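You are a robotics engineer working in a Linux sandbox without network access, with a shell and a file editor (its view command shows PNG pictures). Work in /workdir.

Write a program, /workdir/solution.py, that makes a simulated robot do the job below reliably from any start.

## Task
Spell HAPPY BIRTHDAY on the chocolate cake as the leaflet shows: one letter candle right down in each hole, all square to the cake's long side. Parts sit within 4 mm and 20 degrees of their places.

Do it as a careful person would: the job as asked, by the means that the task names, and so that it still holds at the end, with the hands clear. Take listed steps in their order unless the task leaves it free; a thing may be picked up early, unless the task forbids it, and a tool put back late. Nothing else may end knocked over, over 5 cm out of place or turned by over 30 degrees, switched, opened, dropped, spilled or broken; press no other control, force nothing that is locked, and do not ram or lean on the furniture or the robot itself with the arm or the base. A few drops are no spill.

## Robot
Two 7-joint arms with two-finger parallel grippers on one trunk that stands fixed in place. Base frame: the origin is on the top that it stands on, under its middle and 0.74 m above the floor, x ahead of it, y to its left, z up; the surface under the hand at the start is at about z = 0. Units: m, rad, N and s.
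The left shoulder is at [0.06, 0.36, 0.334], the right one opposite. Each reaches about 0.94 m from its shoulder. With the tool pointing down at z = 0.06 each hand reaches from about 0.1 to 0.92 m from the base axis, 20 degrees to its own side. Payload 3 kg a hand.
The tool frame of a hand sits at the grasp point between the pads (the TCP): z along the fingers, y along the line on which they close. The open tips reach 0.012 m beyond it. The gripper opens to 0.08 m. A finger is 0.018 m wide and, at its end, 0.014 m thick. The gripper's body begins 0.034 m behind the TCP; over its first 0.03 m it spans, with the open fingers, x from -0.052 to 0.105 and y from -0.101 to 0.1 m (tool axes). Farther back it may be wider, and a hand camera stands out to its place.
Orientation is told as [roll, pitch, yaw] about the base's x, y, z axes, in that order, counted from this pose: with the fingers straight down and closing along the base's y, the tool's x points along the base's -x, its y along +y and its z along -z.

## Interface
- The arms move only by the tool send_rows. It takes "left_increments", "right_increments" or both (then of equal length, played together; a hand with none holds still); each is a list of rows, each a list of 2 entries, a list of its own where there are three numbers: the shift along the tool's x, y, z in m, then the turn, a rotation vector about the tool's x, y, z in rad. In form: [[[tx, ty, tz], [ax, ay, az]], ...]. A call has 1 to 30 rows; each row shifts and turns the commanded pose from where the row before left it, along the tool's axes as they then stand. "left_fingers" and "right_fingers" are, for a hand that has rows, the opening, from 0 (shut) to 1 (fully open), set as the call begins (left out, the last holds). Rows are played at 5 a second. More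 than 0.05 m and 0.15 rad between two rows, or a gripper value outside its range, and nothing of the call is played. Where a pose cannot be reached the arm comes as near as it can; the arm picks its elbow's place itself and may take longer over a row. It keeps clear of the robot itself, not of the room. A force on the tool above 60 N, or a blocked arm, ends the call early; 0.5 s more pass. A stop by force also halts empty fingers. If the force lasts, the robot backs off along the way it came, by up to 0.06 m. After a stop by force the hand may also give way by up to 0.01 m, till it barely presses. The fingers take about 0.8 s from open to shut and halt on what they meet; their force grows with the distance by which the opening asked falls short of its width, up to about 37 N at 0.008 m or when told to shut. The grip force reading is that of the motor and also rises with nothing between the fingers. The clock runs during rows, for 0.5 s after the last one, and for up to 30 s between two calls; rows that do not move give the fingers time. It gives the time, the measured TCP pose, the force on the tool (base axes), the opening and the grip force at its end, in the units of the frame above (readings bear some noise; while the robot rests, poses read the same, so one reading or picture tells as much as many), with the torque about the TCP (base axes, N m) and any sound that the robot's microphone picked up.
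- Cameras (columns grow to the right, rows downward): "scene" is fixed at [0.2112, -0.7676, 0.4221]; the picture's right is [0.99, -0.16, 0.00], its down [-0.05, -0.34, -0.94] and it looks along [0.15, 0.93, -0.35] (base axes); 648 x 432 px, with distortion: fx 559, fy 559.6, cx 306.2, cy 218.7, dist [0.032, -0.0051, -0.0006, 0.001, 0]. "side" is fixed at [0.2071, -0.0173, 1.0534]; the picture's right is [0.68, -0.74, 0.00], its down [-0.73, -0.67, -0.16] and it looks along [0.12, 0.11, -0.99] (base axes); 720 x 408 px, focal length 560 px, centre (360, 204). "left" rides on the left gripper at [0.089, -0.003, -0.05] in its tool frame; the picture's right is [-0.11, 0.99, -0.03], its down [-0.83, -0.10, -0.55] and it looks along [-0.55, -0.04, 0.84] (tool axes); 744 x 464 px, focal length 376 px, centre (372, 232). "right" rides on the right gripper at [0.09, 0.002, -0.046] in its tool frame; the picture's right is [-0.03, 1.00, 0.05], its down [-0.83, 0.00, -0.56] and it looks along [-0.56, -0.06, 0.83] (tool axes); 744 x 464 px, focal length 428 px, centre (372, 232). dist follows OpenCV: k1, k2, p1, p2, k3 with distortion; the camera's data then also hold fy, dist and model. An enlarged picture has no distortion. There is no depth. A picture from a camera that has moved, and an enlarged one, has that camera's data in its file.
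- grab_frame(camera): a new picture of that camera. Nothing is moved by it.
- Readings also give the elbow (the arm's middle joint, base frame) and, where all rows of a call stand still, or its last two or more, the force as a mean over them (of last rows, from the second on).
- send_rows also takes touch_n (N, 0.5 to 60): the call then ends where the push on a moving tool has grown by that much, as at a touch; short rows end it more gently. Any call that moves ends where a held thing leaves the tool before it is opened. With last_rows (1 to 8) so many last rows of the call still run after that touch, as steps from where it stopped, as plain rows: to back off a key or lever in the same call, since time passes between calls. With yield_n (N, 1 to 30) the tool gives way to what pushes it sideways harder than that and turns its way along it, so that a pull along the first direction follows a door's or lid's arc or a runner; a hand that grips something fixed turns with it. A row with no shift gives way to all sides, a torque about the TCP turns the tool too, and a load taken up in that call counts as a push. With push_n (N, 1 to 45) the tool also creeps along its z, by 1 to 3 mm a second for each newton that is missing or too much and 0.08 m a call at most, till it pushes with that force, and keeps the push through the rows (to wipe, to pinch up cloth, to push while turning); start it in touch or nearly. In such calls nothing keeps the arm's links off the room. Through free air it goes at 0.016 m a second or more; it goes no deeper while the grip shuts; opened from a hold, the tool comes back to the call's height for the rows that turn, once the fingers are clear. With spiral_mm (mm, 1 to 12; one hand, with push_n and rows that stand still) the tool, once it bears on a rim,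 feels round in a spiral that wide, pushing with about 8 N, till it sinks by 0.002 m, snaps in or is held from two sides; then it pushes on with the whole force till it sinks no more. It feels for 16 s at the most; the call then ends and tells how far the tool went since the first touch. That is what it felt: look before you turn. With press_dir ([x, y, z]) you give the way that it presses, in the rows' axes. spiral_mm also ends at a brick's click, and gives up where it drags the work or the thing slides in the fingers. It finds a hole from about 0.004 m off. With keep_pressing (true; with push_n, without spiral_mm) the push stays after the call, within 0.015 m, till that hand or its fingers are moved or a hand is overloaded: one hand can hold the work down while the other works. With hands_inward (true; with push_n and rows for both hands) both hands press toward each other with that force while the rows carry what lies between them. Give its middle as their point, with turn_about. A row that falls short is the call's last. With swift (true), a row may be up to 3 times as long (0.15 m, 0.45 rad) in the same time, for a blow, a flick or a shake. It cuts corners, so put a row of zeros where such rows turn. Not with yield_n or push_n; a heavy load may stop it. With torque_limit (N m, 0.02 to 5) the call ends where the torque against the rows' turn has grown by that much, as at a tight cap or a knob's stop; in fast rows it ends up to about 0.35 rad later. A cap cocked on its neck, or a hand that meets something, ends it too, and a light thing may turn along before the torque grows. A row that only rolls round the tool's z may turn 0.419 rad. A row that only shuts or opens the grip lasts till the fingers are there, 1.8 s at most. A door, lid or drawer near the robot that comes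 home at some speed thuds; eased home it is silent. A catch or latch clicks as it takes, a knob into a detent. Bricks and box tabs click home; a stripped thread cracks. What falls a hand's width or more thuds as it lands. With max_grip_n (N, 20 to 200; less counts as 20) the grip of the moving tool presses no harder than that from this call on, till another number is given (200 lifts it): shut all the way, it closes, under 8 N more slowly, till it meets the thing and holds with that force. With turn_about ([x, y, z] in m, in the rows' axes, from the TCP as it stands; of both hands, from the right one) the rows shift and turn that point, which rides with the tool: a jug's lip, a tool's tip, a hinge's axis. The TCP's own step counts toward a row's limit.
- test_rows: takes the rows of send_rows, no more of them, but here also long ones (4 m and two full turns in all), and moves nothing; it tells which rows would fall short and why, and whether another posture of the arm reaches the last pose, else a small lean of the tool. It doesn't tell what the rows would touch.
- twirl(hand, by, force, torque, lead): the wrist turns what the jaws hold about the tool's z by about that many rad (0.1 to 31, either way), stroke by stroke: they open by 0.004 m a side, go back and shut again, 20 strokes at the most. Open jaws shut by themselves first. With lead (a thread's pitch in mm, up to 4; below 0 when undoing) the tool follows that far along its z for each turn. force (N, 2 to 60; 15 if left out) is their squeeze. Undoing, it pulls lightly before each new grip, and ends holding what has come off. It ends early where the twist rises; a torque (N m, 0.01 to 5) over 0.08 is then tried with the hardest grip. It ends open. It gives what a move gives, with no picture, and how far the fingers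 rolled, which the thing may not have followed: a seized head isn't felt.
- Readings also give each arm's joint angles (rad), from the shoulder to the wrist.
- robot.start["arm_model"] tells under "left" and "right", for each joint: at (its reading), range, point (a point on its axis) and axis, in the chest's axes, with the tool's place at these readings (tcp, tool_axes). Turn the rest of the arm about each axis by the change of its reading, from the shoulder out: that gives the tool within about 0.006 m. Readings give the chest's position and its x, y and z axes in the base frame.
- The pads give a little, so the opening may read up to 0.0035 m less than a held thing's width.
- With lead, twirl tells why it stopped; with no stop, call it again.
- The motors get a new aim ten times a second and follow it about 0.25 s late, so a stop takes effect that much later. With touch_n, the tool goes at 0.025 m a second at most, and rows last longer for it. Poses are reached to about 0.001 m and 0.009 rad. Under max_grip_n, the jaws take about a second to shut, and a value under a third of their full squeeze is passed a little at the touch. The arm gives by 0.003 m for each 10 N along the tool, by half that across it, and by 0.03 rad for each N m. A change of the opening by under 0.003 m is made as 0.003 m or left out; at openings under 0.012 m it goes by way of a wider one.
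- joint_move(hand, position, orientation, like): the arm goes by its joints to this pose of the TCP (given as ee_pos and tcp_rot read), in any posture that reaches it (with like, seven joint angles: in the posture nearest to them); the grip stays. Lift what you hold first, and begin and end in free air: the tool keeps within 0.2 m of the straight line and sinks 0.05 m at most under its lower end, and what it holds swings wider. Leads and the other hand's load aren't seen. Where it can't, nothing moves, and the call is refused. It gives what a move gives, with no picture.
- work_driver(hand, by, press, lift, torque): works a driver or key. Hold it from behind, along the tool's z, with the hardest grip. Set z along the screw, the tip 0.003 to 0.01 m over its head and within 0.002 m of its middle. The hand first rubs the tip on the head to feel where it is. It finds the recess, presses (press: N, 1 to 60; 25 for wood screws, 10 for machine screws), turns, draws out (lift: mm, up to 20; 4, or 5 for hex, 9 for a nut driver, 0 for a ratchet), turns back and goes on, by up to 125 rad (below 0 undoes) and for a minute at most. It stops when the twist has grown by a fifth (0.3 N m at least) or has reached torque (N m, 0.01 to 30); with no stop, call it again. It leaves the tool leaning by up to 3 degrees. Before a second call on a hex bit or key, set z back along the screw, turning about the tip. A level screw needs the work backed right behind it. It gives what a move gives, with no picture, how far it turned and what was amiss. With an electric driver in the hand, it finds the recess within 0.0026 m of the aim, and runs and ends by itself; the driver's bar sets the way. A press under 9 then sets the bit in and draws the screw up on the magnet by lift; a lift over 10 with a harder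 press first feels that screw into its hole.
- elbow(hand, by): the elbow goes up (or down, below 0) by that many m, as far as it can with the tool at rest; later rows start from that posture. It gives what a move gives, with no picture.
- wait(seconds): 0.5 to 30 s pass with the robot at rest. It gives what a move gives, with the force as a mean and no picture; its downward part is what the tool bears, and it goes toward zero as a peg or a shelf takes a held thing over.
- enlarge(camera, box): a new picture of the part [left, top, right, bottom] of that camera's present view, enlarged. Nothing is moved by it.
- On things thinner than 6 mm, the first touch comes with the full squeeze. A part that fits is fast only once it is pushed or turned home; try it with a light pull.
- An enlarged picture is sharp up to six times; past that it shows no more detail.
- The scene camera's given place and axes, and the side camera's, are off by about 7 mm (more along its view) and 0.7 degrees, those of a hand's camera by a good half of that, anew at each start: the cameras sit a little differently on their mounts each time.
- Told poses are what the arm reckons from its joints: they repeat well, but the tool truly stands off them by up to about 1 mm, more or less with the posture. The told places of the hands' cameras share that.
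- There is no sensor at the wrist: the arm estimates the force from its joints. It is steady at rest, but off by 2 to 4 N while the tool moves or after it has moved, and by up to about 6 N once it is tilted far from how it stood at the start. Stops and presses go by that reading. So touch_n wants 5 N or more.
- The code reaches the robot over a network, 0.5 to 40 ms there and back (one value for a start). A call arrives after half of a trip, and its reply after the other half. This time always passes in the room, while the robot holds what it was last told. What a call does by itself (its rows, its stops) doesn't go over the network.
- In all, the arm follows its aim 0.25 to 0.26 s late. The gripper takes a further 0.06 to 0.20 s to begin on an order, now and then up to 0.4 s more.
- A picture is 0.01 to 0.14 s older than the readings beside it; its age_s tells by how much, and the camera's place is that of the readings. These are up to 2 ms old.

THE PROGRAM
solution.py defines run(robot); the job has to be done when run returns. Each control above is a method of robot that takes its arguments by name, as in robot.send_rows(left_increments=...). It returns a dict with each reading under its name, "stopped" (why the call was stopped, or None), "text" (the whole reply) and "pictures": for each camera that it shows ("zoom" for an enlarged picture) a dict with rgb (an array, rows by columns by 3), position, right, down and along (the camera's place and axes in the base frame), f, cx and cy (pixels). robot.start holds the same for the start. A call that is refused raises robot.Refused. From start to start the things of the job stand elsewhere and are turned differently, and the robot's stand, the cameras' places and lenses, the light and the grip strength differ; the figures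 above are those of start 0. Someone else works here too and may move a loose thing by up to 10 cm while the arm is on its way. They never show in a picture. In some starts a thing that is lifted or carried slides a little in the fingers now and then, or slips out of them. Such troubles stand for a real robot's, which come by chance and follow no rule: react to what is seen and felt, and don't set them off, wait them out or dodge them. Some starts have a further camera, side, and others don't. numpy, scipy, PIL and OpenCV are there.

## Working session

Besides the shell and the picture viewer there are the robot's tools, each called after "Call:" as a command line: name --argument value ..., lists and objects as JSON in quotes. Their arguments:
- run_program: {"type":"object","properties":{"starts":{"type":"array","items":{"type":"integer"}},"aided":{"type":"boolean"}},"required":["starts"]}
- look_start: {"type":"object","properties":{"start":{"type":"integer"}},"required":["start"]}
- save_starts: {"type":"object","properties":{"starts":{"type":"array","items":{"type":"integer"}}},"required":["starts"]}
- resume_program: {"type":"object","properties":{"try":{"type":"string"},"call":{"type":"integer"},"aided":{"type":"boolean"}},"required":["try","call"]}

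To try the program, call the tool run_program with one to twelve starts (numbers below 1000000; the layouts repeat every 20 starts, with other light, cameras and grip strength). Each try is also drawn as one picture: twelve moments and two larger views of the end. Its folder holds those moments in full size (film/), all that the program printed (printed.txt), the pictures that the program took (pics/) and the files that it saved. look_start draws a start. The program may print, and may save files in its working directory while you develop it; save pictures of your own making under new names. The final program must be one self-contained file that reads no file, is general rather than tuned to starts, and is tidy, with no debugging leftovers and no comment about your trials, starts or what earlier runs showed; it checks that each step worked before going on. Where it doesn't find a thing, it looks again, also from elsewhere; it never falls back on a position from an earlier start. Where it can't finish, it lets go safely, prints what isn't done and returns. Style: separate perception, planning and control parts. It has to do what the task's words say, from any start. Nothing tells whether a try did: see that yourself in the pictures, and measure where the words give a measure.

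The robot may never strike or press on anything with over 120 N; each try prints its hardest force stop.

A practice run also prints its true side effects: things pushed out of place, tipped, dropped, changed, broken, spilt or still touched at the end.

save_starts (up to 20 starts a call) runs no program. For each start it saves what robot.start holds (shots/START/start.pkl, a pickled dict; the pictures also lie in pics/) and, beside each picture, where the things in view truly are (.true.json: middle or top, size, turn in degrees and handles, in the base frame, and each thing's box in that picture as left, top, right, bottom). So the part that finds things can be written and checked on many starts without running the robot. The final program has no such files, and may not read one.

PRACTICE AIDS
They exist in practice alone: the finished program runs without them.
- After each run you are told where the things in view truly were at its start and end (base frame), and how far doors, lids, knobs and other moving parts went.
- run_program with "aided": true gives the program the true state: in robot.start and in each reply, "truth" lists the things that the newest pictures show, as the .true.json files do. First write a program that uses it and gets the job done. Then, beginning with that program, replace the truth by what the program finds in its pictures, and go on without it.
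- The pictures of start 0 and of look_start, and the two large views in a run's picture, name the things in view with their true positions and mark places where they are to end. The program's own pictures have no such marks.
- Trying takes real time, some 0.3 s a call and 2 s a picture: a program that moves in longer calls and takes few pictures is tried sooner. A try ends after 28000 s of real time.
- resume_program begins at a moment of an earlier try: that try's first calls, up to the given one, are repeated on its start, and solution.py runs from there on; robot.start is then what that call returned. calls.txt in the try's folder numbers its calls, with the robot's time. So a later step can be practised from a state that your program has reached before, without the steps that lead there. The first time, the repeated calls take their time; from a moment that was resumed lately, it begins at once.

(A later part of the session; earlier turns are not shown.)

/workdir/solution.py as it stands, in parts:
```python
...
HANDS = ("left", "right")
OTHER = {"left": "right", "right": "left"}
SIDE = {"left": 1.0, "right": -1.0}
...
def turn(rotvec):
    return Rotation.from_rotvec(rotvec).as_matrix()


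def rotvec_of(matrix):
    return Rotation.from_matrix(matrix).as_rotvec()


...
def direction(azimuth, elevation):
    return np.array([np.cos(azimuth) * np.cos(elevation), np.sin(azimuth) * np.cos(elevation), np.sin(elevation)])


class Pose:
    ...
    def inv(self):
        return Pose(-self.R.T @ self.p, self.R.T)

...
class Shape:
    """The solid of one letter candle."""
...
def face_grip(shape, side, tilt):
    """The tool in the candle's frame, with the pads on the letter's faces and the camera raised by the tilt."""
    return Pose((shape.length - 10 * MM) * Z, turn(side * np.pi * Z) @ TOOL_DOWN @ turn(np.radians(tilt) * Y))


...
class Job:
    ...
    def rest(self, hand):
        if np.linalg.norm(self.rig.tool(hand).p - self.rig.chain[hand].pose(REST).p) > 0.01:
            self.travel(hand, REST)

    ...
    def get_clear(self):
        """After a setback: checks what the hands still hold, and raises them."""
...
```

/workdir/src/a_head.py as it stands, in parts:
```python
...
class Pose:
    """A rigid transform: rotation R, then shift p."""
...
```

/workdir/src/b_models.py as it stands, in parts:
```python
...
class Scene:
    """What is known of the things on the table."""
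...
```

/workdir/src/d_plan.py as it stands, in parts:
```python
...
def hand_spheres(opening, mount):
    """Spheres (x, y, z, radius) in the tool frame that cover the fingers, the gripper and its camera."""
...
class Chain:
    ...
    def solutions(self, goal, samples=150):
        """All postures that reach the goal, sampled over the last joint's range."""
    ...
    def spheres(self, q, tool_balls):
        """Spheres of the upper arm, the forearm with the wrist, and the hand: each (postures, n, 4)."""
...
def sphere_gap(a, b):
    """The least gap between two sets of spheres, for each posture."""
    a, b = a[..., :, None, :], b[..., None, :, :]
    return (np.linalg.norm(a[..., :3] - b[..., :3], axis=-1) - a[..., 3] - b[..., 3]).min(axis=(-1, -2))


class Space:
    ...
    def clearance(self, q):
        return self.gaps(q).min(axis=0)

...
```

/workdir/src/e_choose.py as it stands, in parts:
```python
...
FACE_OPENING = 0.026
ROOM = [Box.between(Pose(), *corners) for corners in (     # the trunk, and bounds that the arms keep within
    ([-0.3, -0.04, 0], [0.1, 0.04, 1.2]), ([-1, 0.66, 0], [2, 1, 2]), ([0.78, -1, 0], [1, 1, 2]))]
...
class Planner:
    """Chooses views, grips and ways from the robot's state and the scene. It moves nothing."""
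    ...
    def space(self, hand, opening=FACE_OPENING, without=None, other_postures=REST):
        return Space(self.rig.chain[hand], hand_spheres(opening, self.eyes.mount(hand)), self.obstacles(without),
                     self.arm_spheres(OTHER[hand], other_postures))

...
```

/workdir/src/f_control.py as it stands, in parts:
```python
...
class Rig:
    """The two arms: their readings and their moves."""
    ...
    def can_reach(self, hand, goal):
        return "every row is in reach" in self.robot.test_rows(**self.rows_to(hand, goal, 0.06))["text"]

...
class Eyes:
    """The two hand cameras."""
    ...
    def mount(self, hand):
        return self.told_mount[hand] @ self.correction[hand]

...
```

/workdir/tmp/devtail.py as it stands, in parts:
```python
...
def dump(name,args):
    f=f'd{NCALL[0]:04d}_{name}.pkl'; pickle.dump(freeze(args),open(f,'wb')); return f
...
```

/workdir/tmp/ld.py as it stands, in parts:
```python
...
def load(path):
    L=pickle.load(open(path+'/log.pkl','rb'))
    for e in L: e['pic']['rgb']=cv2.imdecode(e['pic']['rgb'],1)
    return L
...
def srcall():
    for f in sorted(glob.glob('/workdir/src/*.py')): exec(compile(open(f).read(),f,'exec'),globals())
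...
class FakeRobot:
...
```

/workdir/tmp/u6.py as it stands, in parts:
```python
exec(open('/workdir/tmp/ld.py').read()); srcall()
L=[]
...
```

```bash
cd /workdir && cat > tmp/u7.py <<'E'
exec(open('/workdir/tmp/ld.py').read()); srcall()
import re,collections
out=pickle.load(open('/workdir/runs/019_start2/probe.pkl','rb'))
print(collections.Counter(re.sub(r'-?[\d.]+','#',re.sub('left|right','H',o[-1])) for o in out).most_common(8))
rig=Rig(FakeRobot(2)); eyes=Eyes(rig); P=Planner(rig,eyes,Scene())
rows=collections.defaultdict(str)
for i,l,h,side,tilt,p,R,t in out:
    sp=P.space(h); sp.boxes=ROOM[:1]; q=rig.chain[h].solutions(Pose(p,R),300)
    g=sp.clearance(q).max()*1000 if len(q) else None
    ok='every row is in reach' in t or ('no clear posture' not in t and 'no posture' not in t and 'REF' not in t)
    rows[i,l]+=(' |' if tilt==-12 else '')+'%4s%s'%('' if g is None else round(g),'*' if ok else '.')
for k,v in rows.items(): print('%2d%s'%k,v)
E
python tmp/u7.py
```

```text
[("H hand would fall short: row # (row #: the arm would meet the robot's body; short by # m and # rad; no clear posture reaches the last pose from here; it does with the tool turned by [#, #, #] rad about the base axes)", 119), ('H hand would fall short: row # (row #: joint #, # at its end (# is at the shoulder); short by # m and # rad; no clear posture reaches the last pose from here; it does with the tool turned by [#, #, #] rad about the base axes)', 51), ('every row is in reach', 49), ('H hand would fall short: row # (row #: the arm would meet the other arm; short by # m and # rad; no clear posture reaches the last pose from here; it does with the tool turned by [#, #, #] rad about the base axes)', 32), ('H hand would fall short: row # (row #: the arm would meet the other arm; short by #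 m and # rad; no clear posture reaches the last pose from here)', 30), ("H hand would fall short: row # (row #: the arm would meet the robot's body; short by # m and # rad; no clear posture reaches the last pose from here)", 30), ("H hand would fall short: row # (row #: the arm would meet the robot's body; short by # m and # rad; another posture of the arm reaches the last pose)", 13), ('H hand would fall short: row # (row #: joint #, # at its end (# is at the shoulder); short by # m and # rad; another posture of the arm reaches the last pose)', 9)]
 1R  |  13*   5.  -2. -20. -46.    . |  -2.   5.  13*  20*  27*  35* |  38*  30.  20.   8.   3.  -4. |  20.  30.  38*  33*  52*  60*
 2B  |   3.  38*  47*  36*  62*  70* |  47*  38.   4.  -6.   3.  -5. |   3.  13.  22*  30*  37*  45* |  22*  13*   3. -27. -52.    .
 2R  |  -4. -15. -26. -50. -72.    . | -26. -15.  -4.   4.  12*  19* |  21.  12. -30. -27. -27. -36. | -34.  12.  21.  29.  36.  44*
 7B  |  26.  31.  37*  43*  48*  54* |  37*  31.  26.  22.  18.  15. |  -9.   6.  12*  18*  23*  29* |  12*   6.  -9. -83.    .    .
 8R  |  10*   1. -10. -42. -87.    . | -10.   1.  10*  18*  26*  35* |  35*  26.  11.  -9. -11. -21. |  11.  26.  35*  43*  51*  60*
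 9R  | -66. -72. -74.    .    .    . | -74. -72. -66. -61. -56. -52. | -42.    .    . -48. -46. -45. |    .    . -42. -36. -31.    .
 9A  |  -1.   0. -30.    .    .    . | -30.   0.  -1.  -2.  -2.  -2. |  24.  25.  27.  28.  30.  32* |  27.  25.  24.  23.  23.  23.
10B  |  11.  35.  43*   3*  40*  20* |  43*  35.  11.  -1.   3.  -5. |   0.   4.  19*  27*  34*  20* |  19*   4*   0. -12. -29.    .
12B  |   9.  24.  31*  11*  56*  76* |  48*  36*   9.    . -18. -12. | -22.  -5.   3*  15*  29*  48* |  30*  -4* -22* -44. -62.-118.
12H  |  25.  25.  25.  26.  27.  29. |  25.  25.  25.  25.  25.  25. |    .   0.   0.   1.   2.   3. |   0.   0.    .    .    .    .
14B  |  16.  17.  19.  21.   6.  26. |  19.  17.  16.  16.  15.  16. |  -9.  -8.  -6.  -4.  -2.   1. |  -6.  -8.  -9. -10.    .    .
15B  |  11.  10.  10.  10.  10.  10. |  10.  10.  11.  12.  13.  14. | -14. -15. -15. -15. -15. -15. | -15. -15. -14. -14.    .    .
15R  |   8.   3.  -1.  -5. -10.    . |  -1.   3.   8.  13*  18*  23* |  33.  28.  24.  20.  16.  14. |  24.  28.  33.  36*  43*  40*
17B  |  26.  27.  29.  31.  33.  35* |  29.  27.  26.  25.  24.  24. | -15.   2.   4.   6.   8.  10* |   4.   2. -15.    .    .    .
18B  |  15.  17.  19.  22.  19.  28. |  19.  17.  15.  13.  12.  12. | -10.  -8.  -6.  -3.   0.   3. |  -6.  -8. -10. -18.    .    .
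```

```bash
cd /workdir && cat src/*.py > solution.py; cat >> solution.py <<E
import pickle
def run(robot):
    J=Job(robot); rig=J.rig; J.get_clear()
    for h in HANDS: J.rest(h)
    out=[]; rnd=np.random.default_rng(1); sh=Shape('R',1.0)
    def ask(tag,h,g):
        d=rig.aim[h].inv()@g
        try: t=robot.test_rows(**{h+'_increments':[[d.p.tolist(),rotvec_of(d.R).tolist()]]})['text']
        except robot.Refused as e: t='REF '+str(e)
        out.append((tag,h,g.p,g.R,t))
    for h,yaw,tilt in product(HANDS,(60,75,90,105,120,255,270,285),(-24,-12,0,30,40,50,60,70,80)):
        g=Pose([0.176,-0.363,0.006],turn(Z*np.radians(yaw-99)))@face_grip(sh,0,tilt)
        if len(rig.chain[h].solutions(g)): ask((yaw,tilt),h,g)
    n=0
    while n<700:
        h=HANDS[rnd.integers(2)]; b=h if rnd.random()<0.7 else OTHER[h]
        p=np.array([0.06,SIDE[b]*0.36,0])+rnd.uniform(0.11,0.25)*direction(-SIDE[b]*rnd.uniform(-0.4,1.0),0)
        g=Pose(p,turn(Z*rnd.uniform(0,6.283)))@face_grip(sh,0,rnd.choice([0,0,12,24,40,55,70]))
        q=rig.chain[h].solutions(g)
        if not len(q): continue
        sp=J.planner.space(h); sp.boxes=ROOM[:1]; c=sp.clearance(q).max()+0.025*(b!=h)
        if 0.008<c<0.055: ask(b,h,g); n+=1
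    pickle.dump(out,open('probe.pkl','wb'))
E
```

```text
(no output)
```

Call:
run_program --starts '[9]' --aided true

```text
start 9: the program ran to its end; ended at 34 s after 810 calls; force stops 0; side effects: none; picture: runs/020_start9/film.png
truly, at the start (base frame, m): chocolate sheet cake middle [0.32, -0.093, 0.036], turned -93.0 degrees; letter h candle middle [0.327, -0.444, 0.037], turned -102.0 degrees; letter a candle middle [0.397, 0.122, 0.037], turned -95.0 degrees; letter p candle middle [0.249, -0.433, 0.037], turned -106.0 degrees; letter p candle middle [0.321, 0.132, 0.037], turned -106.0 degrees; letter y candle middle [0.415, 0.244, 0.037], turned -109.0 degrees; letter b candle middle [0.243, 0.141, 0.037], turned -109.0 degrees; letter i candle middle [0.319, -0.504, 0.037], turned -95.0 degrees; letter r candle middle [0.176, -0.363, 0.037], turned -99.0 degrees; letter t candle middle [0.405, 0.185, 0.037], turned -102.0 degrees; letter h candle middle [0.336, 0.254, 0.037], turned -99.0 degrees; letter d candle middle [0.332, -0.379, 0.037], turned -84.0 degrees; letter a candle middle [0.253, -0.371, 0.037], turned -88.0 degrees; letter y candle middle [0.329, 0.191, 0.037], turned -88.0 degrees; small candle stand middle [0.248, -0.435, 0.012], turned -96.0 degrees; birthday greeting leaflet middle [0.555, -0.182, 0.131], turned -100.0 degrees
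truly, at the end (base frame, m): chocolate sheet cake middle [0.32, -0.093, 0.036], turned -93.0 degrees; letter h candle middle [0.327, -0.444, 0.037], turned -102.0 degrees; letter a candle middle [0.397, 0.122, 0.037], turned -95.0 degrees; letter p candle middle [0.249, -0.433, 0.037], turned -106.0 degrees; letter p candle middle [0.321, 0.132, 0.037], turned -106.0 degrees; letter y candle middle [0.415, 0.244, 0.037], turned -109.0 degrees; letter b candle middle [0.243, 0.141, 0.037], turned -109.0 degrees; letter i candle middle [0.319, -0.504, 0.037], turned -95.0 degrees; letter r candle middle [0.176, -0.363, 0.037], turned -99.0 degrees; letter t candle middle [0.405, 0.185, 0.037], turned -102.0 degrees; letter h candle middle [0.336, 0.254, 0.037], turned -99.0 degrees; letter d candle middle [0.332, -0.379, 0.037], turned -84.0 degrees; letter a candle middle [0.253, -0.371, 0.037], turned -88.0 degrees; letter y candle middle [0.329, 0.191, 0.037], turned -88.0 degrees
```

```bash
cd /workdir && cat > tmp/u8.py <<'E'
exec(open('/workdir/tmp/ld.py').read()); srcall()
import re,collections
out=pickle.load(open('/workdir/runs/020_start9/probe.pkl','rb'))
rig=Rig(FakeRobot(9)); eyes=Eyes(rig); P=Planner(rig,eyes,Scene())
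OK=lambda t:'every row is in reach' in t or 'another posture' in t
S=[]
for tag,h,p,R,t in out:
    g=Pose(p,R); b=tag if tag in HANDS else 'right'; ch=rig.chain[h]; col=rig.chain[b].column
    q=ch.solutions(g,300); balls=hand_spheres(FACE_OPENING,eyes.mount(h))
    up,fore,hand=ch.spheres(q,balls)
    gap=lambda idx:sphere_gap(hand[0][idx],col)*1000
    f=[gap([0,1,5,6]),gap([2,3,7,8]+list(range(10,22))),gap([22]),gap([23,24]),gap([4,9]),sphere_gap(fore[:,[4,-3,-2,-1]],col).max()*1000,3.04-q[:,3].min()]
    if tag in HANDS: S.append((b==h,OK(t),*f))
    else: print(h[0],tag,OK(t),np.round(f[:6]).astype(int),end='\n' if OK(t) else '; ') if OK(t) or min(f[:6])>12 else 0
S=np.array(S); pickle.dump(S,open('/workdir/tmp/S.pkl','wb')); print()
for own in (1,0):
    for k,n in enumerate(['fing','body','back','cam','flange','wrist']):
        A=S[(S[:,0]==own)&(S[:,2:8].argmin(1)==k)]
        print(own,n,' '.join('%d:%d/%d'%(a,A[(A[:,2+k]>=a)&(A[:,2+k]<a+6),1].sum(),((A[:,2+k]>=a)&(A[:,2+k]<a+6)).sum()) for a in range(6,66,6)))
E
python tmp/u8.py
```

```text
l (90, 40) True [ 32  61  95   0  65 104]
l (105, 50) False [ 31  67  96  16  88 125]; l (105, 60) False [ 31  71  94  35 110 140]; l (105, 70) False [ 31  75  91  55 126 146]; l (120, 50) False [ 26  59  93  16  85 121]; l (120, 60) False [ 26  63  91  33 106 136]; l (120, 70) False [ 26  67  88  52 123 142]; l (120, 80) False [ 26  68  83  71 132 145]; l (255, -24) False [ 27  42  22 116  25  61]; l (270, -24) False [ 32  50  21 119  26  64]; l (285, -24) False [ 32  50  21 119  26  64]; r (60, 50) False [ 22  42  87  17  79 113]; r (60, 60) False [ 22  47  85  32  99 127]; r (60, 70) False [ 22  51  81  49 115 133]; r (60, 80) False [ 22  54  77  66 123 137]; r (75, 50) False [ 26  59  93  15  85 121]; r (75, 60) False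 [ 26  63  91  32 106 136]; r (75, 70) False [ 26  67  87  51 122 142]; r (75, 80) False [ 26  68  83  70 132 145]; r (90, 50) True [ 31  67  96  13  88 125]
r (90, 60) True [ 31  71  94  32 110 140]
r (90, 70) True [ 31  75  91  52 126 146]
r (90, 80) True [ 31  76  86  72 136 150]
r (105, 50) False [ 31  67  96  13  88 125]; r (105, 60) False [ 31  71  94  32 110 140]; r (105, 70) False [ 31  75  91  52 126 146]; r (105, 80) False [ 31  76  86  72 136 150]; r (120, 50) False [ 26  59  93  14  85 121]; r (120, 60) False [ 26  63  91  32 106 136]; r (120, 70) False [ 26  67  87  51 122 142]; r (120, 80) False [ 26  68  83  70 132 145]; r (255, -24) False [ 27  42  22 116  25  61]; r (270, -24) False [ 32  50  21 119  26  64]; r (285, -24) False [ 32  50  21 119  26  64]; 
1 fing 6:0/1 12:0/1 18:0/3 24:0/5 30:3/3 36:7/7 42:2/2 48:5/5 54:0/0 60:0/0
1 body 6:0/18 12:0/38 18:0/29 24:3/32 30:20/37 36:37/43 42:33/34 48:44/44 54:4/4 60:5/5
1 back 6:0/0 12:0/0 18:0/0 24:0/0 30:0/0 36:0/0 42:0/0 48:0/0 54:0/0 60:0/0
1 cam 6:0/8 12:0/15 18:1/18 24:8/12 30:12/13 36:13/13 42:14/14 48:14/14 54:2/2 60:1/1
1 flange 6:4/7 12:11/11 18:11/12 24:4/5 30:2/3 36:2/2 42:8/8 48:5/5 54:1/1 60:0/0
1 wrist 6:1/1 12:3/9 18:3/4 24:1/1 30:2/2 36:1/1 42:1/1 48:0/0 54:1/1 60:0/0
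0 fing 6:0/0 12:0/0 18:0/2 24:0/2 30:0/0 36:0/0 42:0/0 48:0/0 54:0/0 60:0/0
0 body 6:0/7 12:0/7 18:0/12 24:0/12 30:9/13 36:9/9 42:10/12 48:8/10 54:3/3 60:4/5
0 back 6:0/0 12:0/0 18:0/0 24:0/0 30:0/0 36:0/0 42:0/0 48:0/0 54:0/0 60:0/0
0 cam 6:0/2 12:0/6 18:1/10 24:3/6 30:7/8 36:7/7 42:12/12 48:10/10 54:1/1 60:2/2
0 flange 6:0/0 12:1/1 18:0/1 24:1/1 30:1/1 36:1/1 42:2/2 48:3/3 54:0/0 60:2/2
0 wrist 6:0/0 12:0/0 18:2/2 24:2/2 30:1/1 36:0/0 42:1/1 48:0/0 54:0/0 60:1/1
```

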